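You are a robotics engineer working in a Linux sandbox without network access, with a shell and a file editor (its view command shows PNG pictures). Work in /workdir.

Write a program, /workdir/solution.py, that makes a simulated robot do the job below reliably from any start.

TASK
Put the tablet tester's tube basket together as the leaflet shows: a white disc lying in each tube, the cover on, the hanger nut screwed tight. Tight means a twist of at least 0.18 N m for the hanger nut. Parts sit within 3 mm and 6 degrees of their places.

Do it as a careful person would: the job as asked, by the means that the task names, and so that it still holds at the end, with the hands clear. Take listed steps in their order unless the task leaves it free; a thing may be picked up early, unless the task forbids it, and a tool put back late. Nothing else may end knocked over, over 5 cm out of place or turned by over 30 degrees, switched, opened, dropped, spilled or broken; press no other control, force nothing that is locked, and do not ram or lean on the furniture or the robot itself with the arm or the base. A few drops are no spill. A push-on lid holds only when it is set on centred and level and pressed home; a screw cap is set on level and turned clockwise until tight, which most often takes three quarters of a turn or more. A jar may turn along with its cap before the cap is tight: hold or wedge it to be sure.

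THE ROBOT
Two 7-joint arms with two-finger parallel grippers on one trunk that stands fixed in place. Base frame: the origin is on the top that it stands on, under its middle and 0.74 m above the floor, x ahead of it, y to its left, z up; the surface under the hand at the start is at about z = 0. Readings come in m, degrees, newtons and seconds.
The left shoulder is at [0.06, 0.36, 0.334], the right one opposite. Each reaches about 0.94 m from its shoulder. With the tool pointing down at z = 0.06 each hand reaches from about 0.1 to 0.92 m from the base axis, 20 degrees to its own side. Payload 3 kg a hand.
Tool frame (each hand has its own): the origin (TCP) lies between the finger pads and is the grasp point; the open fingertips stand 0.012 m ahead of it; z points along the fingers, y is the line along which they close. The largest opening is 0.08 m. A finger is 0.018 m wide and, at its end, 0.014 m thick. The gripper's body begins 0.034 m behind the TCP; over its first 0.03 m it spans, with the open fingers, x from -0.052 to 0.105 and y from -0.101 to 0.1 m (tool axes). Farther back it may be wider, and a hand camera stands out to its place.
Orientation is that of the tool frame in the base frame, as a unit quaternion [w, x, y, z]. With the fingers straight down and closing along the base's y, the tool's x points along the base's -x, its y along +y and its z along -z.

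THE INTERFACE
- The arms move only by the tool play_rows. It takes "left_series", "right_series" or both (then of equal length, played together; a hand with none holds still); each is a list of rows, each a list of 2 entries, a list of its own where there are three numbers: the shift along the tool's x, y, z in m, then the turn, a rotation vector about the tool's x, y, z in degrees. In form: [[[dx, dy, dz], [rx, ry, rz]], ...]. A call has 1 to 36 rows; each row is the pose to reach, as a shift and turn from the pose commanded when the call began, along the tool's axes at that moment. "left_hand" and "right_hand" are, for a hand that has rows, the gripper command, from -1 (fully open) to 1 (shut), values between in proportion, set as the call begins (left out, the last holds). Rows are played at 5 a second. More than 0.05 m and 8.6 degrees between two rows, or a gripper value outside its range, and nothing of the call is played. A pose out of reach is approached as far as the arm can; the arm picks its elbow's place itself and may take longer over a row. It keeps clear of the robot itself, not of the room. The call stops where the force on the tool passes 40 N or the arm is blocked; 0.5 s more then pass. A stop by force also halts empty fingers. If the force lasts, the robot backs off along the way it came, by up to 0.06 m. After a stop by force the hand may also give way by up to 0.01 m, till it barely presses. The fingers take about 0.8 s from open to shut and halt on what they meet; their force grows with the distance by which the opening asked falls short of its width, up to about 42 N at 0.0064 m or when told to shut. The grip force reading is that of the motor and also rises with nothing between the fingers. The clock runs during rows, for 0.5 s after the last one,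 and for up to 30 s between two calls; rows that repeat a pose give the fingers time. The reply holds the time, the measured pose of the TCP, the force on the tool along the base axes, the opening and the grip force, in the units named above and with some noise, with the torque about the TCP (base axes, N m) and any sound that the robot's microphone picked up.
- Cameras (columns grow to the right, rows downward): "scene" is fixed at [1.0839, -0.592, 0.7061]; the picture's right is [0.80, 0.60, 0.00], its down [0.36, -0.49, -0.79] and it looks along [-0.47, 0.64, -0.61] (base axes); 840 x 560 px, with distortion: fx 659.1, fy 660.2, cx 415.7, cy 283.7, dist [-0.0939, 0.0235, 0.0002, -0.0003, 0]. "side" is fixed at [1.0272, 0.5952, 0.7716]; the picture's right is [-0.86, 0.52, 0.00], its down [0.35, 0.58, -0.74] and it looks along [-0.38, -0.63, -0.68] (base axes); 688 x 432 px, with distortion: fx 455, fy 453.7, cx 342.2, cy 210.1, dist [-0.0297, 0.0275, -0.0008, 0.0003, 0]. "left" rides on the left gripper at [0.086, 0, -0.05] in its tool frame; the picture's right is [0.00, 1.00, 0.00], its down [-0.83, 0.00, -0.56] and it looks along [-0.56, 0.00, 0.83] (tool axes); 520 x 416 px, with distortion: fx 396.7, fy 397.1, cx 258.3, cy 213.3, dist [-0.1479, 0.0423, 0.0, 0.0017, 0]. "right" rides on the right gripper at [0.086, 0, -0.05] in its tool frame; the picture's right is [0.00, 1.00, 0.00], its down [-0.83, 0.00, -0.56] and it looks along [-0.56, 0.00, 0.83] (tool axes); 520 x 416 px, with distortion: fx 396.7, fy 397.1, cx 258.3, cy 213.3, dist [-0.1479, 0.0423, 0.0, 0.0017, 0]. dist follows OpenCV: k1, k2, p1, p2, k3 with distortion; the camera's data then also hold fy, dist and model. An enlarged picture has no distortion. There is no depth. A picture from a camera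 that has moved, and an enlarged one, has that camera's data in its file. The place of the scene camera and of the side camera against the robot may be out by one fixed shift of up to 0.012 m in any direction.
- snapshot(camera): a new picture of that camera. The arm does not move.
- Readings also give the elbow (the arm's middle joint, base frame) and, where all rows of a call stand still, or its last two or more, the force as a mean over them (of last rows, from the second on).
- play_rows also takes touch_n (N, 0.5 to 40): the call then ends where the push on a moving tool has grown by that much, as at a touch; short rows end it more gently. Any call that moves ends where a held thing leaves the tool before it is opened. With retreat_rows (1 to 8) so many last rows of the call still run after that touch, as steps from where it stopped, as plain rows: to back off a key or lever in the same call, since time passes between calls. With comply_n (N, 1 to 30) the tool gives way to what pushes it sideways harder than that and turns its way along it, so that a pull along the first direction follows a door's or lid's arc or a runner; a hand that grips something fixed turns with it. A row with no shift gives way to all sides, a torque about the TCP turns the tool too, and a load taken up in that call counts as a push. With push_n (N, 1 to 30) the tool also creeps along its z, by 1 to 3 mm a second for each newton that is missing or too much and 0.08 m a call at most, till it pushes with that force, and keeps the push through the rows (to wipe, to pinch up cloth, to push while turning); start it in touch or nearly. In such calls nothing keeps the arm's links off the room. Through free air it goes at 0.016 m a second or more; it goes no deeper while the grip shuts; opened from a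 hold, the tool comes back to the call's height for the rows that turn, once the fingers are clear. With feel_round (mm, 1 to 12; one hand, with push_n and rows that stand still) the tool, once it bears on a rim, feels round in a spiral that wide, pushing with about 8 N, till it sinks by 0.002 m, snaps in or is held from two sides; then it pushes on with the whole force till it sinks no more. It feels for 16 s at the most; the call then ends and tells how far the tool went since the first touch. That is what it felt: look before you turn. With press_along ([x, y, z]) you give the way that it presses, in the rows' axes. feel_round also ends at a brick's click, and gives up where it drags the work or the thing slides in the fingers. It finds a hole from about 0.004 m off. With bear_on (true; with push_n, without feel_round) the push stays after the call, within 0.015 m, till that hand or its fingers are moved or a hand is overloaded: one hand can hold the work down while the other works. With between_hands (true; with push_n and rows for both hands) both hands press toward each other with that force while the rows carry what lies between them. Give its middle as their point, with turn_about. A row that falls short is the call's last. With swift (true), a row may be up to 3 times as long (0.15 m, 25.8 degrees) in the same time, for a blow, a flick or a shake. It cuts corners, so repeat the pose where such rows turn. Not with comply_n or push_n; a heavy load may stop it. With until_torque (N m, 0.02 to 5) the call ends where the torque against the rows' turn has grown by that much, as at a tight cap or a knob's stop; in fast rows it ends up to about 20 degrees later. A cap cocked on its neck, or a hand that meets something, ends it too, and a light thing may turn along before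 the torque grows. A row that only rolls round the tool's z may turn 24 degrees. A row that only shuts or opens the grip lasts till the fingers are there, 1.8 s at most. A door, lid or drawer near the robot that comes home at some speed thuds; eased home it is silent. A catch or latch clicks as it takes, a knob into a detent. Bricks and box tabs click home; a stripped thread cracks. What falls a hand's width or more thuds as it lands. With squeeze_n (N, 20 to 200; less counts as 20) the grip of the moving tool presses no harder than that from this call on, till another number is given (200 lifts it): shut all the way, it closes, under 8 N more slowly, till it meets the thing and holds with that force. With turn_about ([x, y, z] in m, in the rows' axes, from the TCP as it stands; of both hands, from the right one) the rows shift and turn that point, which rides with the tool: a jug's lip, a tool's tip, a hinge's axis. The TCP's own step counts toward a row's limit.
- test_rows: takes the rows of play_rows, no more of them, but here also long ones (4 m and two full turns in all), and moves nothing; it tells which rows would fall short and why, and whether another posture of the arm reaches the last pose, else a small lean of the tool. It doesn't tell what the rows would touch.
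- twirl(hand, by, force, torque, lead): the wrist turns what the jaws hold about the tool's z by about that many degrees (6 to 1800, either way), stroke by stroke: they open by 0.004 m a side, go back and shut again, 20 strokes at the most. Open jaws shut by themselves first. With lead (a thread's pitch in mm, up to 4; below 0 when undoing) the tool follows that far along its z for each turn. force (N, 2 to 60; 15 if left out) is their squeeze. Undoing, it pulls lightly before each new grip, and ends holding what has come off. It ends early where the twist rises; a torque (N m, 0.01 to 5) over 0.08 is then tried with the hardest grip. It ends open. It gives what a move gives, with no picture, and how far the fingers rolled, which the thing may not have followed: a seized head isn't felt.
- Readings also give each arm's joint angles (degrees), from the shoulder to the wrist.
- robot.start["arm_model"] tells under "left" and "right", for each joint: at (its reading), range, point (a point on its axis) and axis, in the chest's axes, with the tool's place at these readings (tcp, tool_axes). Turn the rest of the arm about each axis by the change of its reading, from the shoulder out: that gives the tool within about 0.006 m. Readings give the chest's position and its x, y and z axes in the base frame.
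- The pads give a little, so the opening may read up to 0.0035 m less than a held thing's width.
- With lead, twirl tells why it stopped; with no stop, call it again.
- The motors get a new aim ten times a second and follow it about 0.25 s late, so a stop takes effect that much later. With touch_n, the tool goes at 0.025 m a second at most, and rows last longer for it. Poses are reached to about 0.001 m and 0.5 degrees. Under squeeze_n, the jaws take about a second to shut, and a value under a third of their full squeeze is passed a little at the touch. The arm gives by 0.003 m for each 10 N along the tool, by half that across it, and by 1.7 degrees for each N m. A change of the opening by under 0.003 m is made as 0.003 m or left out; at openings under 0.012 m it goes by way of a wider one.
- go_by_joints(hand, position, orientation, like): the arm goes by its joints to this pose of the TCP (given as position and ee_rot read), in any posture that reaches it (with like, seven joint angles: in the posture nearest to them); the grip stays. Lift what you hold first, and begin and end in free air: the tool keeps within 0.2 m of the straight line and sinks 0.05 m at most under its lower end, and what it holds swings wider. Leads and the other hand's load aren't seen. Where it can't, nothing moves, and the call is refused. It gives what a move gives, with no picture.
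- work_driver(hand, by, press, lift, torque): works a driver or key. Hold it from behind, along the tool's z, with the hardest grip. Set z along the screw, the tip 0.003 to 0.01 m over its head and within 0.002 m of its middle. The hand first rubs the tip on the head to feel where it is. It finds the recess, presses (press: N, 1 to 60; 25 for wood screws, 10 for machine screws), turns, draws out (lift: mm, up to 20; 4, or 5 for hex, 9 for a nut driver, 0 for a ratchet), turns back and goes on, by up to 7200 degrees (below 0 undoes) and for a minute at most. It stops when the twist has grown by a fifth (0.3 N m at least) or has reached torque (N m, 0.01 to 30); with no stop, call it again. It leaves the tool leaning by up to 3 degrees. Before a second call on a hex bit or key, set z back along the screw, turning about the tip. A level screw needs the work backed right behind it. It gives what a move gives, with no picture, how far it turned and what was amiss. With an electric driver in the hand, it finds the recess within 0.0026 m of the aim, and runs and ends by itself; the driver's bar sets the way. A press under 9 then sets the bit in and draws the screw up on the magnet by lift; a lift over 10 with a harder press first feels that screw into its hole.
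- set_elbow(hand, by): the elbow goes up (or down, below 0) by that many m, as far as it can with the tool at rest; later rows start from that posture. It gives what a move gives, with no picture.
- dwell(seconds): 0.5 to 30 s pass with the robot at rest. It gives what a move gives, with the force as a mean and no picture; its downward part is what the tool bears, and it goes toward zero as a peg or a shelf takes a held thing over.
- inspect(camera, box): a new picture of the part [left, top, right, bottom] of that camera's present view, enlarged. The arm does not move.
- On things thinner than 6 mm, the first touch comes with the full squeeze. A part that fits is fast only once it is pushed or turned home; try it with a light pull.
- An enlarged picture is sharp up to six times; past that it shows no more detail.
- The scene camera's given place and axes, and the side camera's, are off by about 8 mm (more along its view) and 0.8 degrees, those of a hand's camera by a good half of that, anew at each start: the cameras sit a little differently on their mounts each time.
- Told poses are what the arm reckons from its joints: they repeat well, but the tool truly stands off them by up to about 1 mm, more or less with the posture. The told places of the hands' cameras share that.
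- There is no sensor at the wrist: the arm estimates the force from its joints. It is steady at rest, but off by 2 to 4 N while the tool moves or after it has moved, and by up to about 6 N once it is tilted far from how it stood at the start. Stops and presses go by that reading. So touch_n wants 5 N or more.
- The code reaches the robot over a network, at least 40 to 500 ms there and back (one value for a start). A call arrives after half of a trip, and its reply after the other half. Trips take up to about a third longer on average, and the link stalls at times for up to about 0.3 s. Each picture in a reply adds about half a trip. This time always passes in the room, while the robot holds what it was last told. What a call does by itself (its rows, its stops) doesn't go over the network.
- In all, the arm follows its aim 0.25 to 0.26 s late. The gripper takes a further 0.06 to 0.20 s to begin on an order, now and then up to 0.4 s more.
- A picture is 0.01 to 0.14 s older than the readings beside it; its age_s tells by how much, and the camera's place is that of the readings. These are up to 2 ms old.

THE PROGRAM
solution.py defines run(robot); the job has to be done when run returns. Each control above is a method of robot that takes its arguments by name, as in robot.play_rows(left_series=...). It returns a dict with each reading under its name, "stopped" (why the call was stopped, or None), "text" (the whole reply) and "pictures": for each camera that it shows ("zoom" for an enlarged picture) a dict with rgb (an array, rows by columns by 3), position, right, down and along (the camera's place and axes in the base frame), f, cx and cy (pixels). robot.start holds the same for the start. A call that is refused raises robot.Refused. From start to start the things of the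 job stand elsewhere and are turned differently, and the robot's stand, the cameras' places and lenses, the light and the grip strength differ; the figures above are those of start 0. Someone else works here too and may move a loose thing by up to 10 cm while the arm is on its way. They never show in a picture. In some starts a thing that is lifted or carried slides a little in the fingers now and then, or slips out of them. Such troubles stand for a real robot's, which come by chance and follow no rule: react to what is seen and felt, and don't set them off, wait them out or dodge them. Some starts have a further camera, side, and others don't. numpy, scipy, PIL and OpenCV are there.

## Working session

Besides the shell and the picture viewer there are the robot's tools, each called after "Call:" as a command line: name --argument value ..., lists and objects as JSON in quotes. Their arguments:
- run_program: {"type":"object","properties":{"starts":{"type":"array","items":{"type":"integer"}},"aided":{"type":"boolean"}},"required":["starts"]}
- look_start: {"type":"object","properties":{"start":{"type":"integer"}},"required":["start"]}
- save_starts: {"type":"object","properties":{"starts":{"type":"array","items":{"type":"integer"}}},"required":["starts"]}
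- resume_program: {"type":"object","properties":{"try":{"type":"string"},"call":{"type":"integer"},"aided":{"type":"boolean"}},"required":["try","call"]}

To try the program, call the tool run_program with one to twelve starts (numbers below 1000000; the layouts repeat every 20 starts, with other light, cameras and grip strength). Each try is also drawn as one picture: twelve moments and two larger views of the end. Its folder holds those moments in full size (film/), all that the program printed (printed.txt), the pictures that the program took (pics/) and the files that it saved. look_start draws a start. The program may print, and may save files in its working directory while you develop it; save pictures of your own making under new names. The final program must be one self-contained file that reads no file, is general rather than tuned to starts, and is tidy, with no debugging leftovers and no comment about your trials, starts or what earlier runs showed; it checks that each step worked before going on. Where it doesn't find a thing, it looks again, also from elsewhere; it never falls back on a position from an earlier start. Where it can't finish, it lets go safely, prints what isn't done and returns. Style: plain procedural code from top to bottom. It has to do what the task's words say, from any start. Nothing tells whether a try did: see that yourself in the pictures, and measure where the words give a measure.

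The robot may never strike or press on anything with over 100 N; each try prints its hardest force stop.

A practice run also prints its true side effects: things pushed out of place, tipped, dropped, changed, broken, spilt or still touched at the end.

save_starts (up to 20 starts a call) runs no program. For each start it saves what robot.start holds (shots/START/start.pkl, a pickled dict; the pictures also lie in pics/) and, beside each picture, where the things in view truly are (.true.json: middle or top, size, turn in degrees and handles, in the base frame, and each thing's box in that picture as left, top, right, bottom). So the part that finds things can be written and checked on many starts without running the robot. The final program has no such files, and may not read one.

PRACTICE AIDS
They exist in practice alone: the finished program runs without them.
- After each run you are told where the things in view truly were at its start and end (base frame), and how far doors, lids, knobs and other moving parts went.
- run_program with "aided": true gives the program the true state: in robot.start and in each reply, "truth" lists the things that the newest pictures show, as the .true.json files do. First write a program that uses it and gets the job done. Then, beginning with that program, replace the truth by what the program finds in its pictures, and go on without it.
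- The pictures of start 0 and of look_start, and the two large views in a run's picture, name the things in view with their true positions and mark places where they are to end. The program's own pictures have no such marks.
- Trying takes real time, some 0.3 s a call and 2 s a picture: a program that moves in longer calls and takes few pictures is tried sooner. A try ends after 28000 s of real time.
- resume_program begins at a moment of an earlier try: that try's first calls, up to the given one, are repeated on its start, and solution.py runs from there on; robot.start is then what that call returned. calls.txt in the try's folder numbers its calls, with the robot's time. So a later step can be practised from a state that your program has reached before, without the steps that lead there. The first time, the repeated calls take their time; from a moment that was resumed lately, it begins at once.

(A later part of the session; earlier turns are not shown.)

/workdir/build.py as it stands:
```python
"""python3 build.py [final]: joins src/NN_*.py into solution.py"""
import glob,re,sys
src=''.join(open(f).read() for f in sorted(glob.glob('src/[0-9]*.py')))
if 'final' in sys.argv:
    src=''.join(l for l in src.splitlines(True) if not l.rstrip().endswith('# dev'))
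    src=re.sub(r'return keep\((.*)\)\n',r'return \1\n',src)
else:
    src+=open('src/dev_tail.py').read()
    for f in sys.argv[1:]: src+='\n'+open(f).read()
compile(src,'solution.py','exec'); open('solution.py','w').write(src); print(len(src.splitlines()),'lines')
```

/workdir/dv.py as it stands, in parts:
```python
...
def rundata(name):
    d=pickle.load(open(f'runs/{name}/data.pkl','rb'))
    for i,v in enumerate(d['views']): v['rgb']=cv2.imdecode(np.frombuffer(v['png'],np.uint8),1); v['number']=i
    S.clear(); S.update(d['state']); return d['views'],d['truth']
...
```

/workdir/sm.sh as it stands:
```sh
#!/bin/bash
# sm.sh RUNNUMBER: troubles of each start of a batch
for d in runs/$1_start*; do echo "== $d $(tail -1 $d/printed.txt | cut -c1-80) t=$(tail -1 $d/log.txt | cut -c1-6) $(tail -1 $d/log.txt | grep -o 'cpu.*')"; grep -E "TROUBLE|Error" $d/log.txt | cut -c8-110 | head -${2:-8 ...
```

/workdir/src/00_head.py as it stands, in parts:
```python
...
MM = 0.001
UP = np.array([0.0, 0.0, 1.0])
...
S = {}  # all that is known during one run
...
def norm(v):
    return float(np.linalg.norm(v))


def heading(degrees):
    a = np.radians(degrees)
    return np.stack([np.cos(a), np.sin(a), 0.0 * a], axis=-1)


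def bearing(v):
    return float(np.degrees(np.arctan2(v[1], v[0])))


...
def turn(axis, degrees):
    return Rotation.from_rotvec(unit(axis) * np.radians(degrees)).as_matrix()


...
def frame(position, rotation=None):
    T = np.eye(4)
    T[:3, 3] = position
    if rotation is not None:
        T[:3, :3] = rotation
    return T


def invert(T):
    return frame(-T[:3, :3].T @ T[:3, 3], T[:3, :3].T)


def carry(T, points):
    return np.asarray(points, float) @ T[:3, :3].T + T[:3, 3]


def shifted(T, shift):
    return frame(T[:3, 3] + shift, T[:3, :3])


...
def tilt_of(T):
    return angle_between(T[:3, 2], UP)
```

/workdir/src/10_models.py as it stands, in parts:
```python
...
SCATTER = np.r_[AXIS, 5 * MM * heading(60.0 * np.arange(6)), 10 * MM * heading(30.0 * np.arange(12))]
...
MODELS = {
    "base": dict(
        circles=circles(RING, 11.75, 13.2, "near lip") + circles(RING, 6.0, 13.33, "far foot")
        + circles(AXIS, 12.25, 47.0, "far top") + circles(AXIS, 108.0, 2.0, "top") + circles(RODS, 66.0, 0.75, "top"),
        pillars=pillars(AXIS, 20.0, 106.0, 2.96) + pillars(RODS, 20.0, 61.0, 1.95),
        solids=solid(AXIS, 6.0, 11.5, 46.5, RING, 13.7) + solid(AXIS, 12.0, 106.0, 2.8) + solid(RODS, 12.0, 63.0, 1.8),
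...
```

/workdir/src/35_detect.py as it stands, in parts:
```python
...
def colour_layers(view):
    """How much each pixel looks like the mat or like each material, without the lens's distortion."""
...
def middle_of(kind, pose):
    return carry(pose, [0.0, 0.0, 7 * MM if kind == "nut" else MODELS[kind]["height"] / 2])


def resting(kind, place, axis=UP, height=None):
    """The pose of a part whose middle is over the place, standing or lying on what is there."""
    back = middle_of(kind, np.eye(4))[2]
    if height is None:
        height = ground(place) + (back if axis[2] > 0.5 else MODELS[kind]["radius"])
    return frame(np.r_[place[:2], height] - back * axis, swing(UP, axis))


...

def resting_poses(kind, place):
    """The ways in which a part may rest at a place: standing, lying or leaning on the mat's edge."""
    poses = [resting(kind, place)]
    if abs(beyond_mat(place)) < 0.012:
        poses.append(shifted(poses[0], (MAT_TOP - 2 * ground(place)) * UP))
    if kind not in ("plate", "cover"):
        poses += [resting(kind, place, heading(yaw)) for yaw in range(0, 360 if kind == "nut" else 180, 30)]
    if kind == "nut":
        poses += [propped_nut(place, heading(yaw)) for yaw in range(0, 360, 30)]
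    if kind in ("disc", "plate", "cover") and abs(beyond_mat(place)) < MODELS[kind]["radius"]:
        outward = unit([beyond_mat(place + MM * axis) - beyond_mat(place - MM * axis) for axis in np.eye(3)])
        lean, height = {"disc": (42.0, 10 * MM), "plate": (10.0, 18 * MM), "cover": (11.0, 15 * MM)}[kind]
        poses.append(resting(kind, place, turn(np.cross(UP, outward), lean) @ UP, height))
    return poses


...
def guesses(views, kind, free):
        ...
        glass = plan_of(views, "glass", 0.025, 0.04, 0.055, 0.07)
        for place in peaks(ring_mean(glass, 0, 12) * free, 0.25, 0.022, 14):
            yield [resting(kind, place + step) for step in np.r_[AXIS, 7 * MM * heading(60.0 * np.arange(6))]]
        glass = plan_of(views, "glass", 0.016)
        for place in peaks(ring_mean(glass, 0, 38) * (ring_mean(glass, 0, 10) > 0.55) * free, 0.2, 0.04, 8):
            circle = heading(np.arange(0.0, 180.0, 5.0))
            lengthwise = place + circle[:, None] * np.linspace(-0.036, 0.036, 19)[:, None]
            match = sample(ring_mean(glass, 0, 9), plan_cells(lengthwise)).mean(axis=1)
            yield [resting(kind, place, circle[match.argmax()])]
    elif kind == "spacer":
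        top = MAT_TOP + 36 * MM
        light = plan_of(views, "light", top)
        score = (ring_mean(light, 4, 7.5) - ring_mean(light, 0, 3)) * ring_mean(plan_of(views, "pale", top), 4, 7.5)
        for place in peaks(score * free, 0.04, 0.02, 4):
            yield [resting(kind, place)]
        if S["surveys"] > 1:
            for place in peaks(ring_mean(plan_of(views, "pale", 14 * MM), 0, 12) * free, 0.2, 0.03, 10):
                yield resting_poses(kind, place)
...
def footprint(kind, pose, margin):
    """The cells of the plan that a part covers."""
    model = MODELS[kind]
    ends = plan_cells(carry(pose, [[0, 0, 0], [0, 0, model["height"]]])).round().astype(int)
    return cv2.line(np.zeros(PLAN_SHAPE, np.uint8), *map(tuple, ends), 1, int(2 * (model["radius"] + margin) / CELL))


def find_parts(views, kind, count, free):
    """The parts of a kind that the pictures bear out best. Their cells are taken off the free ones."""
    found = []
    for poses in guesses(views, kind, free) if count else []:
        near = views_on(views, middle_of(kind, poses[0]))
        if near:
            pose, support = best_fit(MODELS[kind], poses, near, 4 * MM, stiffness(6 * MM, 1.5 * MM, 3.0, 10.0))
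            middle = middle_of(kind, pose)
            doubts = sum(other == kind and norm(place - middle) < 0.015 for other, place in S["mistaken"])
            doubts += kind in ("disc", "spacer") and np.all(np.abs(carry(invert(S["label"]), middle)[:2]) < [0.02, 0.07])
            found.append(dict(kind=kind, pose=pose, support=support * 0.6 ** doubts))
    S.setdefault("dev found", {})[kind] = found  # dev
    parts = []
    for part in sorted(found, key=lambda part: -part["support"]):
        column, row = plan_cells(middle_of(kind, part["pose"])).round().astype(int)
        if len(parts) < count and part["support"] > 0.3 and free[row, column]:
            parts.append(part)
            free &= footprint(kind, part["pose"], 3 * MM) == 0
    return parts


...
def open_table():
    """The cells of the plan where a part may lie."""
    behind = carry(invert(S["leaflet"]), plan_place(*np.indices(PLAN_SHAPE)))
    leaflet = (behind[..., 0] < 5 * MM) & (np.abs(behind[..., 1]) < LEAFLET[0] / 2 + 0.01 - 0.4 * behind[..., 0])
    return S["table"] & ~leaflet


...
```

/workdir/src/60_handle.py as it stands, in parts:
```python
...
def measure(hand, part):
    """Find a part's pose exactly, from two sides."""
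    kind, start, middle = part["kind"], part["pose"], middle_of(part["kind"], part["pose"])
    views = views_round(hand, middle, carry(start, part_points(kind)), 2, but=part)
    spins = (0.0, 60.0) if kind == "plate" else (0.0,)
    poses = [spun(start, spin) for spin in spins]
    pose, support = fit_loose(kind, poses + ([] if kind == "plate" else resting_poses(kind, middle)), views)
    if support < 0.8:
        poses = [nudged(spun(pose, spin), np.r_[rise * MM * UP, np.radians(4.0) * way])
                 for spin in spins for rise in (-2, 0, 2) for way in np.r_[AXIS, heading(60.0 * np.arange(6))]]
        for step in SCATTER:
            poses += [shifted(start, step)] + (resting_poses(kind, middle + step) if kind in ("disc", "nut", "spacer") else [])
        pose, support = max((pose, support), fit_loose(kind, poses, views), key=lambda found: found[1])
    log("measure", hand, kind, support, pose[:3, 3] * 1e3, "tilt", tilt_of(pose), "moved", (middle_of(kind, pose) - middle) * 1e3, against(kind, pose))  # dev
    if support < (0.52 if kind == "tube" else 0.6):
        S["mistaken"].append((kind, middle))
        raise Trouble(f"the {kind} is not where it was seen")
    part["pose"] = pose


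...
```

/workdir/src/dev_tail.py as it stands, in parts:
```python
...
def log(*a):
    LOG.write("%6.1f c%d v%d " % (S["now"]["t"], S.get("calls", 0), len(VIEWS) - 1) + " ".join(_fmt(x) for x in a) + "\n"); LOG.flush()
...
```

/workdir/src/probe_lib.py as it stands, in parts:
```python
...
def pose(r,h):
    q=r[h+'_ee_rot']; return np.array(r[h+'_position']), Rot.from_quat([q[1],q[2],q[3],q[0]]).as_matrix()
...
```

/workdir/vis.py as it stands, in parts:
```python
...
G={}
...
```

```bash
cd /workdir && cat src/70_build.py
```

```text
# ---------------------------------------------------------------- putting the basket together

# The heights of a part's foot over the base's at which its aim is checked on the way down.
CHECK_HEIGHTS = {"spacer": (128, 112), "plate": (128, 112), "tube": (128, 90, 60), "disc": (128, 88),
                 "cover": (128, 112), "nut": (128, 112)}
# Less high than this over its seat, a disc is in its tube's mouth and the nut is on the post, not on top of them.
DEEP_ENOUGH = {"disc": 76.0 * MM, "nut": 7.6 * MM}


def basket_points():
    circle = 47 * MM * heading(30.0 * np.arange(12))
    heights = (0.05, 0.085) if has("tube") else (0.005, 0.055) if has("plate") else (0.005, 0.015)
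    return carry(S["basket"], np.r_[circle + heights[0] * UP, circle + heights[1] * UP, [0.11 * UP]])


def bulk_as_solids(kind):
    """Solids that take in all that a part may hide."""
    sizes = [] if kind == "tube" else bulk_of(kind)
    return [(0.0, 0.0, foot - MM, top + MM, radius + 1.5 * MM, (), 0.0) for radius, foot, top in sizes]


def see_basket(views, screens=(), spins=(0.0,)):
    """Find the basket again; it stands loose on the mat."""
    start, model, prior = level(S["basket"], S["basket"][2, 3]), basket_model(), stiffness(3 * MM, 0.5 * MM, 0.1, 2.0)
    pose, support = best_fit(model, [spun(start, spin) for spin in spins], views, 2.5 * MM, prior, 0.35 * MM, screens)
    if support < 0.52:
        poses = [shifted(spun(start, spin), step) for spin in {*spins, -8.0, -4.0, 4.0, 8.0} for step in SCATTER]
        pose = best_fit(model, [pose] + poses, views, 3.5 * MM, prior, screens=screens)[0]
        pose, support = fit(model, pose, views, 1.5 * MM, prior, screens)
    log("basket", support, "change", difference(pose, start) * [1e3, 1e3, 1e3, 57.3, 57.3, 57.3])  # dev
    if support < 0.35:
        raise Trouble("the basket is not where it was")
    S["basket"] = pose


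def see_seat(kind, number, view, screens):
    """Where the part has to enter. The plate and the tubes have some play, so their own edges decide."""
    host = {"tube": ("plate", 0), "disc": ("tube", number)}.get(kind)
    if host is None:
        return S["basket"] @ seat_of(kind, number)
    start = S["basket"] @ seat_of(*host)
    model = TUBE_MOUTH if kind == "disc" else MODELS["plate"]
    pose, support = fit(model, start, [view], 0.9 * MM, stiffness(0.7 * MM, 0.1 * MM, 0.05, 1.0), screens)
    log("seat", support, "change", difference(pose, start) * [1e3, 1e3, 1e3, 57.3, 57.3, 57.3])  # dev
    return (pose if support > 0.3 else start) @ invert(seat_of(*host)) @ seat_of(kind, number)


def basket_cylinders():
    """What the fingers have to keep clear of inside the basket."""
    found = [(S["basket"], 5 * MM, 0.0, 107 * MM)] + [(S["basket"] @ frame(rod), 3 * MM, 0.0, 66 * MM) for rod in RODS]
    return found + [(S["basket"] @ seat_of(kind, number), *size) for kind, number in S["fitted"] for size in bulk_of(kind)]


def tool_over(seat, in_hand, spin, rise):
    """The tool pose that has the held part so far over its seat, with the tool turned by spin against the seat."""
    straight = swing(in_hand[:3, 2], -UP)
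    rotation = seat[:3, :3] @ posture(spin) @ straight
    return frame(carry(seat, rise * UP) - rotation @ in_hand[:3, 3], rotation)


def spin_for_plate(in_hand, near):
    """The tool's turn against the seat, nearest to this one, at which the plate's small holes are over the rods."""
    return near - wrap(bearing((tool_over(np.eye(4), in_hand, near, 0.0) @ in_hand)[:3, 0]), 120.0)


def lowest_rise(hand, seat, spin, cylinders):
    """How far over its seat the part is when the hand can go no lower, or None where it can't get near."""
    held = S["held"][hand]
    opening = GRIPS[held["kind"]][0] + 7 * MM
    least = {"spacer": 20.0, "disc": 70.0}.get(held["kind"], 0.0)
    for rise in (least + np.arange(0.0, 14.0, 0.5)) * MM:
        if min(hand_room(tool_over(seat, held["in hand"], spin, rise), opening, cylinders)) > 0:
            return rise
    return None


def plan_entry(hand, kind, number):
    """The turn of the tool that lets the part be taken lowest."""
    seat, in_hand = S["basket"] @ seat_of(kind, number), S["held"][hand]["in hand"]
    cylinders, options = basket_cylinders() + obstacles(basket=False), []
    spins = [spin_for_plate(in_hand, near) for near in (0, 120, 240)] if kind == "plate" else range(0, 360, 15)
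    for spin in spins:
        tools = [tool_over(seat, in_hand, spin, (height - SEAT_HEIGHTS[kind]) * MM) for height in (140.0, 85.0)]
        rise = lowest_rise(hand, seat, spin, cylinders) if all(arm_fits(hand, tool) for tool in tools) else None
        if rise is not None:
            pads = hand_room(tool_over(seat, in_hand, spin, rise), GRIPS[kind][0] + 7 * MM, cylinders)[0]
            ahead = angles_of(hand, tools[0])[0] / 40 if kind == "nut" else 0.0
            options.append((rise / MM + effort_to(hand, tools[0]) - min(pads, 4 * MM) / MM - ahead, spin))
    if not options:
        raise Trouble(f"the {hand} hand can't get over the basket")
    return min(options)[1]


def askew(held):
    return angle_between(held["in hand"][:3, 2], -UP) > 6.0


def aim(hand, kind, number, spin, heights):
    """Bring the held part down to just over its entry, steering by the camera. Gives its seat and the tool's turn."""
    held, seat = S["held"][hand], None
    for stage, rise in enumerate((np.array(heights) - SEAT_HEIGHTS[kind]) * MM):
        if stage:
            move(hand, tool_over(seat, held["in hand"], spin, rise), pace=0.5, touch_n=8.0)
        for _ in range(3):
            view = whole = look_at(hand, np.r_[basket_points(), held_points(hand)], 3 * MM)
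            if kind == "disc" and stage:
                view = look_at(hand, np.r_[held_points(hand), held_points(hand) - 0.015 * UP])
            see_held(hand, view)
            screens = [(bulk_as_solids(kind), view["tool"] @ held["in hand"])]
            see_basket([whole], screens)
            seat = see_seat(kind, number, view, screens)
            if askew(held):
                return seat, spin
            spin = spin_for_plate(held["in hand"], spin) if kind == "plate" else spin
            tool = tool_over(seat, held["in hand"], spin, rise)
            miss = difference(view["tool"] @ held["in hand"], tool @ held["in hand"])
            log("aim", kind, number, rise * 1e3, "miss", miss * [1e3, 1e3, 1e3, 57.3, 57.3, 57.3], "yaw", angles_of(hand, tool)[0])  # dev
            move(hand, tool, pace=0.5)
            if norm(miss[:2]) < 1.5 * MM and norm(miss[3:]) < np.radians(1.5):
                break
    return seat, spin


def enter(hand, kind, number):
    """Lower the held part into its place, as far as the fingers can follow it. Where it catches, aim again.
    Gives whether it went in."""
    held, spin, heights = S["held"][hand], plan_entry(hand, kind, number), CHECK_HEIGHTS[kind]
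    over = lambda seat, height: tool_over(seat, held["in hand"], spin, (height - SEAT_HEIGHTS[kind]) * MM)
    travel(hand, over(S["basket"] @ seat_of(kind, number), heights[0]))
    for _ in range(3):
        seat, spin = aim(hand, kind, number, spin, heights)
        rise = None if askew(held) else lowest_rise(hand, seat, spin, basket_cylinders())
        if rise is None:
            return False
        short = lower(hand, tool_over(seat, held["in hand"], spin, rise + 0.3 * MM))
        log("enter", kind, number, "rise", rise * 1e3, "short", short * 1e3, S["now"][hand + "_ft_force"])  # dev
        check_grip(hand)
        if kind in ("disc", "nut"):
            see_held(hand, look_at(hand, held_points(hand)))
            pose = S["tool"][hand] @ held["in hand"]
            log("foot", (pose[2, 3] - seat[2, 3]) * 1e3, tilt_of(pose))  # dev
            if pose[2, 3] - seat[2, 3] < DEEP_ENOUGH[kind] and tilt_of(pose) < 4.0:
                return True
        elif short < 1.8 * MM:
            return True
        heights = heights[-1:]
        move(hand, shifted(S["aim"][hand], (over(seat, heights[0]) - S["aim"][hand])[2, 3] * UP), pace=0.4)
    return False


def view_from_above(hand, place, turned):
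    """A picture of the basket from straight over a place, with the hand turned by about so much from how it is."""
    yaw = angles_of(hand, S["aim"][hand])[0] + turned
    for more in (0, 30, -30, 60, -60, 90, -90, 135, -135, 180):
        tool = viewpoint(hand, place, yaw + more, 18.0, 0.30, 16.0)
        if arm_fits(hand, tool):
            travel(hand, tool)
            return look_at(hand, basket_points(), 3 * MM)
    raise Trouble(f"the {hand} hand can't look into the tubes")


def disc_in_basket(hand, number):
    """Where a tube's disc is: flat on its bottom, stuck in its mouth, or (None) neither."""
    for turned in (0.0, 50.0):
        see_basket([view_from_above(hand, (S["basket"] @ seat_of("disc", number))[:3, 3], turned)])
        seat = S["basket"] @ seat_of("disc", number)
        mouth = carry(seat, 78 * MM * UP)
        view = look_at(hand, [seat[:3, 3], mouth], 26 * MM)
        on_top, backing = see_disc(view, [shifted(seat, MODELS["tube"]["height"] * UP)], 18 * MM)
        if backing > 0.6 and on_top[2, 3] > mouth[2] - 12 * MM:
            return on_top
        prior = stiffness(1.0 * MM, 0.3 * MM, 0.5, 5.0)
        support = fit(DISC_FACE, find_holes(view, seat, 2 * MM), [view], 0.6 * MM, prior, finest=0.25 * MM)[1]
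        log("disc at bottom", number, support, "on top", backing, on_top[2, 3] * 1e3, against("disc", seat))  # dev
        if support > 0.42:
            return seat
        leanings = [unit(UP + slope * heading(yaw)) for slope in (0.4, 0.8, 1.3) for yaw in range(0, 360, 30)]
        pose, support = see_disc(view, [resting("disc", mouth, axis, mouth[2]) for axis in leanings], 5 * MM)
        log("disc in mouth", number, support, tilt_of(pose), against("disc", pose))  # dev
        if support > 0.6:
            return pose
    return None


def part_in_basket(hand, kind, number):
    """Where a part is in the basket: in its seat, caught somewhere above it, or (None) not there."""
    if kind == "disc":
        return disc_in_basket(hand, number)
    model = TUBE_MOUTH if kind == "tube" else MODELS[kind]
    rises = np.arange(0.0, {"spacer": 62.0, "plate": 26.0, "tube": 18.0}.get(kind, 14.0), 4.0) * MM
    for again in (False, True):
        seat = S["basket"] @ seat_of(kind, number)
        points = np.r_[basket_points(), carry(shifted(seat, rises[-1] * UP), part_points(kind))]
        if again:
            views = views_round(hand, carry(seat, MODELS[kind]["height"] * UP), points, 2)
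        elif norm((S["aim"][hand] - seat)[:2, 3]) < 0.03:
            move(hand, lifted(hand, S["aim"][hand], TRAVEL + 0.02 * (kind == "nut")))
            views = [look_at(hand, points, 3 * MM)]
        else:
            continue
        for view in views:
            see_basket([view], [(bulk_as_solids(kind), seat)])
            seat = S["basket"] @ seat_of(kind, number)
            pose, support = best_fit(model, [shifted(seat, rise * UP) for rise in rises], [view], 2.0 * MM,
                                     stiffness(0.7 * MM, 2 * MM, 0.1 if kind == "tube" else 1.0, 1.5), 0.35 * MM)
            log("check", kind, number, support, difference(pose, seat) * [1e3, 1e3, 1e3, 57.3, 57.3, 57.3], against(kind, seat))  # dev
            if support > 0.52:
                return pose
    return None


def take_back(hand, kind, pose):
    """Grip a part that sticks above its seat, and draw it up."""
    (width, top, depth), options = GRIPS[kind], []
    cylinders, opening = basket_cylinders() + obstacles(basket=False), width + 7 * MM
    leaning = tilt_of(pose) > 8.0
    spot = middle_of(kind, pose) if leaning else carry(pose, (top - depth) * UP)
    for yaw in bearing(pose[:3, 2]) + (np.array([0, 180, 12, -12, 168, 192]) if leaning else np.arange(0, 360, 15)):
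        for higher in np.arange(0.0, 4.0, 0.5):
            tool = frame(spot + (TIP + higher * MM) * UP, posture(yaw))
            if min(hand_room(tool, opening, cylinders)) > 0 and arm_fits(hand, tool):
                options.append((higher + effort_to(hand, tool) + leaning * abs(wrap(yaw - bearing(pose[:3, 2]), 180)), tool))
                break
    if not options:
        raise Trouble(f"the {kind} sticks where the {hand} hand can't get at it")
    tool = min(options, key=lambda option: option[0])[1]
    travel(hand, shifted(tool, 0.02 * UP), **{hand + "_hand": 1.0 - opening / 0.04})
    lower(hand, tool)
    close_on(hand, kind, pose)
    move(hand, lifted(hand, S["aim"][hand], TRAVEL), pace=0.4)
    see_held(hand, look_at(hand, held_points(hand)))


def check_place(hand, kind, number):
    """Look at a part's place in the basket. A part that is home is noted, one that sticks is taken back.
    Gives whether there was one."""
    pose = part_in_basket(hand, kind, number)
    if pose is None:
        return False
    if pose[2, 3] - (S["basket"] @ seat_of(kind, number))[2, 3] < (DEEP_ENOUGH["nut"] if kind == "nut" else 2.5 * MM):
        S["fitted"] = [step for step in STEPS if step in S["fitted"] or step == (kind, number)]
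    else:
        take_back(hand, kind, pose)
    return True


# ---------------------------------------------------------------- the nut

# With this squeeze and push (N), the pads and the mat each carry well over the 0.18 N m that make the nut tight.
LAST_SQUEEZE, LAST_PUSH = 30.0, 27.0
TWIST = 0.35  # N m, at which the strokes before the last one end


def stroke(hand, degrees, push, **limit):
    """Turn the gripped nut clockwise, bearing down on it so that the basket can't turn along.
    Gives how far the hand turned."""
    start = S["aim"][hand]
    axis = frame((start @ S["held"][hand]["in hand"])[:3, 3])
    angles = np.r_[0.0, np.linspace(0.0, degrees, int(np.ceil(degrees / 8.0)) + 1)]
    stopped = play(hand, [axis @ frame([0, 0, 0], turn(UP, -angle)) @ invert(axis) @ start for angle in angles],
                   push_n=push, **limit)
    log("stroke", bool(stopped), angles_of(hand, start)[0] - angles_of(hand, S["tool"][hand])[0], start[:3, 3] * 1e3, S["tool"][hand][:3, 3] * 1e3, S["now"][hand + "_ft_force"], S["now"][hand + "_wrist_torque"][2], opening_of(hand) * 1e3)  # dev
    if not stopped:
        S["aim"][hand] = shifted(S["tool"][hand], -ARM_GIVE * push * UP)
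        play(hand, [S["tool"][hand]] * 3)
    check_grip(hand)
    return angles_of(hand, start)[0] - angles_of(hand, S["tool"][hand])[0]


def over_nut(nut, yaw, rise=0.0):
    return frame(nut[:3, 3] + (GRIPS["nut"][1] - GRIPS["nut"][2] + TIP + rise) * UP, posture(yaw))


def stroke_range(hand):
    """The tool's yaws at which it can turn the nut, from the start of a stroke to its end."""
    seat, runs = S["basket"] @ seat_of("nut", 0), [[]]
    for yaw in azimuth(hand, seat[:3, 3]) - 45.0 * SIDE[hand] + np.arange(108.0, -109.0, -12.0):
        tool = over_nut(seat, yaw)
        if hand_room(tool, 0.04, obstacles(basket=False))[1] > 5 * MM and arm_fits(hand, tool):
            runs[-1].append(yaw)
        else:
            runs.append([])
    return max(runs, key=len)


def start_thread(hand):
    """Give the nut, which has just been set on the post, a first turn so that it stays there."""
    S["nut tried"] = True
    yaw = angles_of(hand, S["aim"][hand])[0]
    set_fingers(hand, 0.0, squeeze_n=HARD_SQUEEZE)
    stroke(hand, np.clip(yaw - min(stroke_range(hand), default=yaw), 24.0, 200.0), 12.0, until_torque=TWIST)


def ring_bearing(view, nut):
    """Which way the nut's ring stands, from the outline of its brass."""
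    yaws, angles = np.arange(0.0, 180.0, 1.5), np.radians(np.arange(-50.0, 231.0, 10.0))[None, :, None]
    points = nut[:3, 3] + 35 * MM * UP + 7.4 * MM * (heading(yaws)[:, None] * np.cos(angles) + UP * np.sin(angles))
    along = UP * np.cos(angles) - heading(yaws)[:, None] * np.sin(angles)
    across, brass = unit(np.cross(along, points - camera_of(view)[:3, 3])), edge_image(view, 1.0, True)[..., 0]
    shows = sum(sign * sample(brass, project(view, points + offset * MM * across)[0]).mean(axis=1)
                for offset, sign in ((-2.7, -1), (-1.3, 1), (1.3, 1), (2.7, -1)))
    return yaws[ndimage.gaussian_filter1d(shows, 2.0, mode="wrap").argmax()]


def see_nut(hand, yaw, expected):
    """Raise the open hand, turn it to this yaw and look at the nut on its post. Gives the nut's pose, its height
    over its seat and its ring's turn against the base."""
    above = shifted(S["aim"][hand], (over_nut(expected, yaw, 0.04) - S["aim"][hand])[2, 3] * UP)
    play(hand, path_between(hand, S["aim"][hand], above, 0.6) + [above])
    move(hand, over_nut(expected, yaw, 0.04), pace=1.3)
    view = look_at(hand, np.r_[basket_points(), carry(expected, part_points("nut"))], 3 * MM)
    see_basket([view], [(bulk_as_solids("nut"), expected)], np.arange(4.0, -45.0, -4.0))
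    seat = S["basket"] @ seat_of("nut", 0)
    poses = [frame(np.r_[seat[:2, 3], expected[2, 3] + rise * MM]) for rise in (0, -3, 3)]
    pose, support = best_fit(MODELS["nut"], poses, [view], 2.0 * MM, stiffness(0.3 * MM, 2 * MM, 0.2, 1.0), 0.35 * MM)
    ring = ring_bearing(view, pose) - bearing(seat[:3, 0])
    log("nut on post", support, pose[:3, 3] * 1e3, "rise", (pose[2, 3] - seat[2, 3]) * 1e3, "ring", ring % 180, "base", bearing(seat[:3, 0]), against("nut", pose), [t["yaw"] for t in S.get("dev truth") or [] if t["name"][-3:] in ("ase", "nut")])  # dev
    if support < 0.45:
        raise Trouble("the nut is not on its post")
    return pose, pose[2, 3] - seat[2, 3], ring


def turn_nut(hand, nut, yaw, degrees, squeeze, push, **limit):
    """One stroke: down till the palm rests on the ring, so that the push can't slide the fingers; grip, turn, let go."""
    move(hand, over_nut(nut, yaw, 4 * MM), pace=0.6)
    lower(hand, over_nut(nut, yaw, -6 * MM), 6.0)
    try:
        close_on(hand, "nut", nut, squeeze)
        turned = stroke(hand, degrees, push, **limit)
        nut[:2, 3] = S["basket"][:2, 3] = S["tool"][hand][:2, 3]
        return turned
    finally:
        S["held"][hand] = None
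        set_fingers(hand, GRIPS["nut"][0] + 14 * MM)


def screw_tight():
    """Screw the nut down, stroke by stroke. The twist is only estimated, so when it ends a stroke a last one has to
    show that the nut, on its seat, no longer follows the hand."""
    hand = max(hands_for(dict(pose=S["basket"])), key=lambda hand: len(stroke_range(hand)))
    yaws = stroke_range(hand)
    if len(yaws) < 7:
        raise Trouble("no hand has room to turn the nut")
    nut, whole = shifted(S["basket"] @ seat_of("nut", 0), 3 * MM * UP), yaws[0] - yaws[-1]
    travel(hand, over_nut(nut, yaws[0], 0.04), **{hand + "_hand": 1.0 - (GRIPS["nut"][0] + 14 * MM) / 0.04})
    nut, gap, ring = see_nut(hand, yaws[0], nut)
    last = False
    for _ in range(int(3600 / whole) + 8):
        if last:
            turned = turn_nut(hand, nut, yaws[0], 72.0, LAST_SQUEEZE, LAST_PUSH)
        else:
            turned = turn_nut(hand, nut, yaws[0], whole, HARD_SQUEEZE, 20.0, until_torque=TWIST)
        before = ring
        nut, gap, ring = see_nut(hand, yaws[0], nut)
        lags = abs(wrap(turned - (before - ring), 180.0)) > 27.0
        log("lag", wrap(turned - (before - ring), 180.0), last)  # dev
        if last and lags:
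            if gap > 1.5 * MM:
                raise Trouble("the nut jams above its seat")
            S["tight"] = True
            return
        last = not last and (lags or (turned < whole - 5.0 and gap < 1.5 * MM))
    raise Trouble("the nut does not get tight")
```

```bash
cd /workdir && cp -r src src_bak_0520 && python3 - <<'EOF'
import re
p='src/35_detect.py'; s=open(p).read()
s=s.replace('''def resting_poses(kind, place):''','''def one_end_up(kind, pose):
    """The poses of a lying part when one of its ends rests on something higher."""
    ends, across = carry(pose, [0 * UP, MODELS[kind]["height"] * UP]), np.cross(pose[:3, 2], UP)
    return [frame(end, turn(across, sign * degrees)) @ frame(-end) @ pose
            for end, sign in zip(ends, (1, -1)) for degrees in (6.0, 12.0, 18.0, 25.0)]


def resting_poses(kind, place):''')
s=s.replace('''            yield [resting(kind, place, circle[match.argmax()])]
''','''            pose = resting(kind, place, circle[match.argmax()])
            yield [pose] + one_end_up(kind, pose)
''')
s=s.replace('''            doubts = sum(other == kind and norm(place - middle) < 0.015 for other, place in S["mistaken"])
            doubts += kind in ("disc", "spacer") and np.all(np.abs(carry(invert(S["label"]), middle)[:2]) < [0.02, 0.07])
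            found.append(dict(kind=kind, pose=pose, support=support * 0.6 ** doubts))
''','''            if kind in ("disc", "spacer") and np.all(np.abs(carry(invert(S["label"]), middle)[:2]) < [0.02, 0.07]):
                support *= 0.6
            doubts = sum(other == kind and norm(place - middle) < 0.015 for other, place in S["mistaken"])
            if support > 0.3:
                found.append(dict(kind=kind, pose=pose, support=support * 0.6 ** doubts))
''')
s=s.replace('''        if len(parts) < count and part["support"] > 0.3 and free[row, column]:''','''        if len(parts) < count and free[row, column]:''')
open(p,'w').write(s)
p='src/60_handle.py'; s=open(p).read()
s=s.replace('''        for step in SCATTER:
            poses += [shifted(start, step)] +''','''        if kind in ("tube", "spacer") and tilt_of(pose) > 50.0:
            poses += one_end_up(kind, resting(kind, middle, heading(bearing(pose[:3, 2])))) + one_end_up(kind, pose)
        for step in SCATTER:
            poses += [shifted(start, step)] +''')
open(p,'w').write(s)
EOF
python3 build.py; cat vis.py | head -40; cat > t18.py <<'EOF'
from dv import *
import time
V,T=rundata('035_start73')
S['mistaken']=[]
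G['log']=print
# measure again from the recorded views
G['views_round']=lambda *a,**k: [V[150],V[151]]
G['against']=lambda *a: ''
part=dict(kind='tube',pose=resting('tube',np.array([0.357,-0.135,0]),heading(2.0)))
f=V[150]['fits'][0]; 
try:
    measure('right',part)
except Trouble as e: print(e)
print(tilt_of(part['pose']),middle_of('tube',part['pose']))
for ids in (range(0,12),list(range(0,12))+list(range(22,34)), range(152,164)):
    views=[V[i] for i in ids]
    for v in views: colour_layers(v)
    free=open_table() & (footprint("base", S["basket"], 3 * MM) == 0)
    t=time.time()
    ps=find_parts(views,'tube',6,free)
    print(time.time()-t,[(round(p['support'],2),np.round(middle_of('tube',p['pose'])*1e3),round(tilt_of(p['pose']))) for p in ps])
EOF
python3 t18.py
```

```text
2246 lines
import pickle,cv2,numpy as np,glob
from mont import mont
G={}
def lib(*names):
    src=''.join(open(f).read() for f in sorted(glob.glob('src/[0-9]*.py')) if not names or f[4:6] in names)
    exec(compile(src,'lib','exec'),G); return G
from dat import *
from scipy.spatial.transform import Rotation
def views_of(s,run='004'):
    d=load(s,run); S=G['S']; S['mount error']={h:np.eye(4) for h in ('left','right')}; V=[]
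    for v in d['views']:
        q=v['read']['ee_rot']; T=G['frame'](v['read']['position'],Rotation.from_quat(q[1:]+q[:1]).as_matrix())
        w=G['make_view'](v['hand'],v,T,0.08); w['tag']=v['tag']; V.append(w)
    S['white']={}
    for h in ('left','right'):
        px=np.concatenate([w['rgb'][:300].reshape(-1,3) for w in V if w['hand']==h and w['tag']=='survey']).astype(float)
        l=px.sum(1); S['white'][h]=np.median(px[l>np.percentile(l,70)],axis=0)
    return V,d['truth']
def draw(model,pose,view,scale=2,img=None,col=(0,0,255),screens=()):
    im=cv2.resize(view['rgb'][...,::-1].copy(),None,fx=scale,fy=scale,interpolation=cv2.INTER_CUBIC) if img is None else img
    p,t,n=G['edges_in_view'](model,pose,view,0.001,screens)
    for u in G['project'](view,G['carry'](pose,p))[0]:
        cv2.circle(im,tuple(int(round(a)) for a in (u+0.5)*scale-0.5),1,col,-1)
    return im
def rectify(view,pose,z,half,res=0.0001):
    n=int(half/res); g=np.arange(-n,n+1)*res; X,Y=np.meshgrid(g,-g)
    P=G['carry'](pose,np.stack([X,Y,0*X+z],-1)); px=G['project'](view,P)[0].astype(np.float32)
    return cv2.remap(view['rgb'][...,::-1].copy(),px,None,cv2.INTER_CUBIC)
measure right tube 0.7611457705497742 [ 395.97114128 -133.0107833    12.30872917] tilt 78.31723863297363 moved [1.04141006 0.83639295 7.25532   ] 
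78.31723863297363 [ 0.35804141 -0.13416361  0.02015532]
3.654351234436035 [(0.94, array([ 475., -354.,   48.]), 0), (0.86, array([ 438., -270.,   48.]), 0), (0.85, array([ 647., -270.,   48.]), 0), (0.75, array([411., -44.,  48.]), 0), (0.72, array([ 655., -382.,   48.]), 0), (0.55, array([ 358., -134.,   21.]), 102)]
4.300580978393555 [(0.92, array([ 438., -270.,   47.]), 0), (0.92, array([ 475., -354.,   47.]), 0), (0.86, array([ 647., -270.,   47.]), 0), (0.79, array([411., -44.,  48.]), 1), (0.71, array([ 655., -382.,   47.]), 0), (0.68, array([ 358., -135.,   19.]), 104)]
2.942239761352539 [(0.58, array([ 357., -135.,   20.]), 103), (0.47, array([442., 101.,  48.]), 1), (0.45, array([410., 105.,  48.]), 0), (0.42, array([436., 127.,  48.]), 1), (0.39, array([412., 126.,  48.]), 1), (0.35, array([421., 141.,  48.]), 1)]
```

```bash
cd /workdir && grep -l "ERROR" runs/03[3-5]_*/log.txt; ./sm.sh 035 4; python3 - <<'EOF'
import glob,re,collections
st=collections.defaultdict(list)
for f in sorted(glob.glob('runs/03[35]_start*/log.txt')):
    for l in open(f):
        w=l.split()
        if len(w)<5: continue
        try:
            if w[3]=='measure': st['measure '+w[5]].append((float(w[6]),f[5:16],w[1]))
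            elif w[3]=='take': st['take '+w[5]].append((float(w[6]),f[5:16],w[1]))
            elif w[3]=='held': st['held '+w[4]].append((float(w[5]),f[5:16],w[1]))
            elif w[3]=='basket' and w[4]!='again': st['basket'].append((float(w[4]),f[5:16],w[1]))
            elif w[3]=='check': st['check '+w[4]].append((float(w[6]),f[5:16],w[1]))
            elif w[3:6]==['disc','at','bottom']: st['bottom'].append((float(w[7]),f[5:16],w[1]))
            elif w[3:6]==['nut','on','post']: st['nutpost'].append((float(w[6]),f[5:16],w[1]))
            elif w[3]=='calibrate': st['cal'].append((max(float(w[5].strip('[]')),float(w[6].strip('[]'))),f[5:16],w[1]))
        except Exception as e: pass
for k in sorted(st):
    a=sorted(st[k]); print(k,len(a),'med',a[len(a)//2][0],' '.join('%.2f@%s:%s'%(x[0],x[1][-2:],x[2]) for x in a[:6]))
EOF
```

```text
== runs/035_start70 The basket is together and its nut is tight. t=1174.2 cpu 134.36
c62 v25 TROUBLE the basket is not where it was
== runs/035_start71 The basket is together and its nut is tight. t=1204.7 cpu 100.30
== runs/035_start72 The basket is together and its nut is tight. t=1020.8 cpu 97.25
== runs/035_start73 Not done: tube, disc, disc, disc, disc, disc, disc, cover, nut, tightening the n t=1394.7 cpu 230.43
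c107 v43 TROUBLE the right arm was stopped on its way
c250 v94 TROUBLE the right arm was stopped on its way
c400 v151 TROUBLE the tube is not where it was seen
c464 v179 TROUBLE no tube is to be found
== runs/035_start74 The basket is together and its nut is tight. t=1649.2 cpu 176.05
c76 v30 TROUBLE the nut is no longer where it was
== runs/035_start75 The basket is together and its nut is tight. t=1608.9 cpu 158.81
c77 v30 TROUBLE the nut is no longer where it was
c125 v49 TROUBLE the right arm was stopped on its way
== runs/035_start76 The basket is together and its nut is tight. t=1470.3 cpu 198.33
c267 v85 TROUBLE the right arm was stopped on its way
c334 v110 TROUBLE the disc is no longer where it was
== runs/035_start77 The basket is together and its nut is tight. t=1367.6 cpu 154.38
c61 v25 TROUBLE the basket is not where it was
c296 v105 TROUBLE the right arm was stopped on its way
== runs/035_start78 The basket is together and its nut is tight. t=1757.0 cpu 209.68
c105 v42 TROUBLE the right arm was stopped on its way
c312 v112 TROUBLE the right arm was stopped on its way
c515 v188 TROUBLE the disc is no longer where it was
== runs/035_start79 The basket is together and its nut is tight. t=1504.7 cpu 164.92
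c86 v37 TROUBLE the basket is not where it was
c488 v177 TROUBLE the left arm was stopped on its way
basket 1406 med 0.68 0.10@79:c86 0.14@77:c61 0.15@60:c85 0.25@70:c62 0.44@76:c205 0.44@79:c242
bottom 114 med 0.87 0.70@79:c320 0.73@70:c324 0.76@77:c422 0.77@72:c295 0.78@65:c429 0.78@70:c347
cal 40 med 0.86 0.81@76:c49 0.81@79:c37 0.82@61:c49 0.83@65:c37 0.83@70:c49 0.83@77:c37
check cover 19 med 0.84 0.77@78:c606 0.79@71:c414 0.81@66:c479 0.82@76:c620 0.83@61:c510 0.83@63:c463
check nut 22 med 0.91 0.41@79:c604 0.59@79:c608 0.74@61:c589 0.79@65:c618 0.82@66:c712 0.84@63:c516
check plate 20 med 0.85 0.81@77:c169 0.81@79:c152 0.82@63:c148 0.83@65:c195 0.83@70:c159 0.83@71:c106
check spacer 20 med 0.78 0.65@74:c70 0.70@67:c69 0.70@77:c130 0.71@66:c71 0.72@79:c131 0.73@73:c96
check tube 139 med 0.9 0.15@73:c323 0.16@73:c656 0.17@73:c327 0.17@73:c720 0.18@73:c327 0.18@73:c528
held cover 40 med 0.84 0.76@79:c536 0.77@79:c534 0.78@67:c606 0.78@67:c609 0.78@75:c561 0.78@76:c609
held disc 449 med 0.93 0.65@72:c290 0.70@72:c84 0.73@71:c366 0.77@64:c421 0.77@72:c360 0.78@78:c581
held nut 97 med 0.97 0.67@71:c426 0.74@79:c560 0.79@76:c633 0.79@79:c575 0.80@66:c564 0.82@63:c84
held plate 51 med 0.87 0.80@79:c143 0.82@65:c184 0.82@79:c146 0.83@68:c110 0.83@68:c113 0.84@66:c142
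held spacer 48 med 0.78 0.63@76:c63 0.64@76:c60 0.66@67:c63 0.69@61:c87 0.70@62:c66 0.70@74:c61
held tube 385 med 0.83 0.66@65:c276 0.67@63:c283 0.68@69:c239 0.69@61:c302 0.69@65:c256 0.69@77:c189
measure cover 20 med 0.92 0.86@63:c447 0.87@78:c590 0.89@65:c575 0.90@64:c477 0.90@68:c542 0.91@72:c415
measure disc 143 med 0.99 0.80@74:c438 0.81@74:c424 0.82@67:c164 0.82@69:c369 0.84@76:c561 0.85@62:c370
measure nut 67 med 0.93 0.71@66:c543 0.79@62:c428 0.83@78:c612 0.84@62:c442 0.87@70:c127 0.87@78:c626
measure plate 22 med 0.93 0.90@64:c133 0.90@71:c88 0.91@68:c103 0.91@70:c143 0.91@73:c171 0.91@79:c136
measure spacer 21 med 0.86 0.80@61:c79 0.81@76:c53 0.81@79:c78 0.82@65:c53 0.82@65:c97 0.83@78:c78
measure tube 139 med 0.92 0.41@73:c400 0.66@61:c274 0.66@64:c282 0.67@78:c351 0.71@64:c115 0.72@66:c271
nutpost 235 med 0.88 0.36@68:c590 0.55@65:c643 0.56@65:c673 0.57@70:c517 0.58@65:c653 0.59@67:c719
take cover 20 med 0.83 0.59@76:c603 0.76@63:c449 0.77@65:c577 0.78@71:c400 0.79@67:c601 0.80@70:c446
take disc 143 med 0.99 0.03@67:c481 0.08@76:c334 0.15@78:c515 0.62@62:c372 0.65@69:c371 0.68@74:c440
take nut 65 med 0.93 0.00@61:c531 0.03@75:c77 0.04@63:c93 0.05@74:c76 0.69@77:c546 0.74@63:c78
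take plate 22 med 0.92 0.91@63:c134 0.91@64:c135 0.91@69:c91 0.91@70:c145 0.91@78:c171 0.91@79:c138
take spacer 21 med 0.81 0.49@65:c99 0.51@65:c55 0.61@79:c80 0.73@78:c80 0.74@62:c57 0.77@61:c81
take tube 138 med 0.91 0.68@75:c363 0.75@60:c316 0.75@61:c211 0.79@66:c273 0.80@78:c307 0.80@78:c353
```

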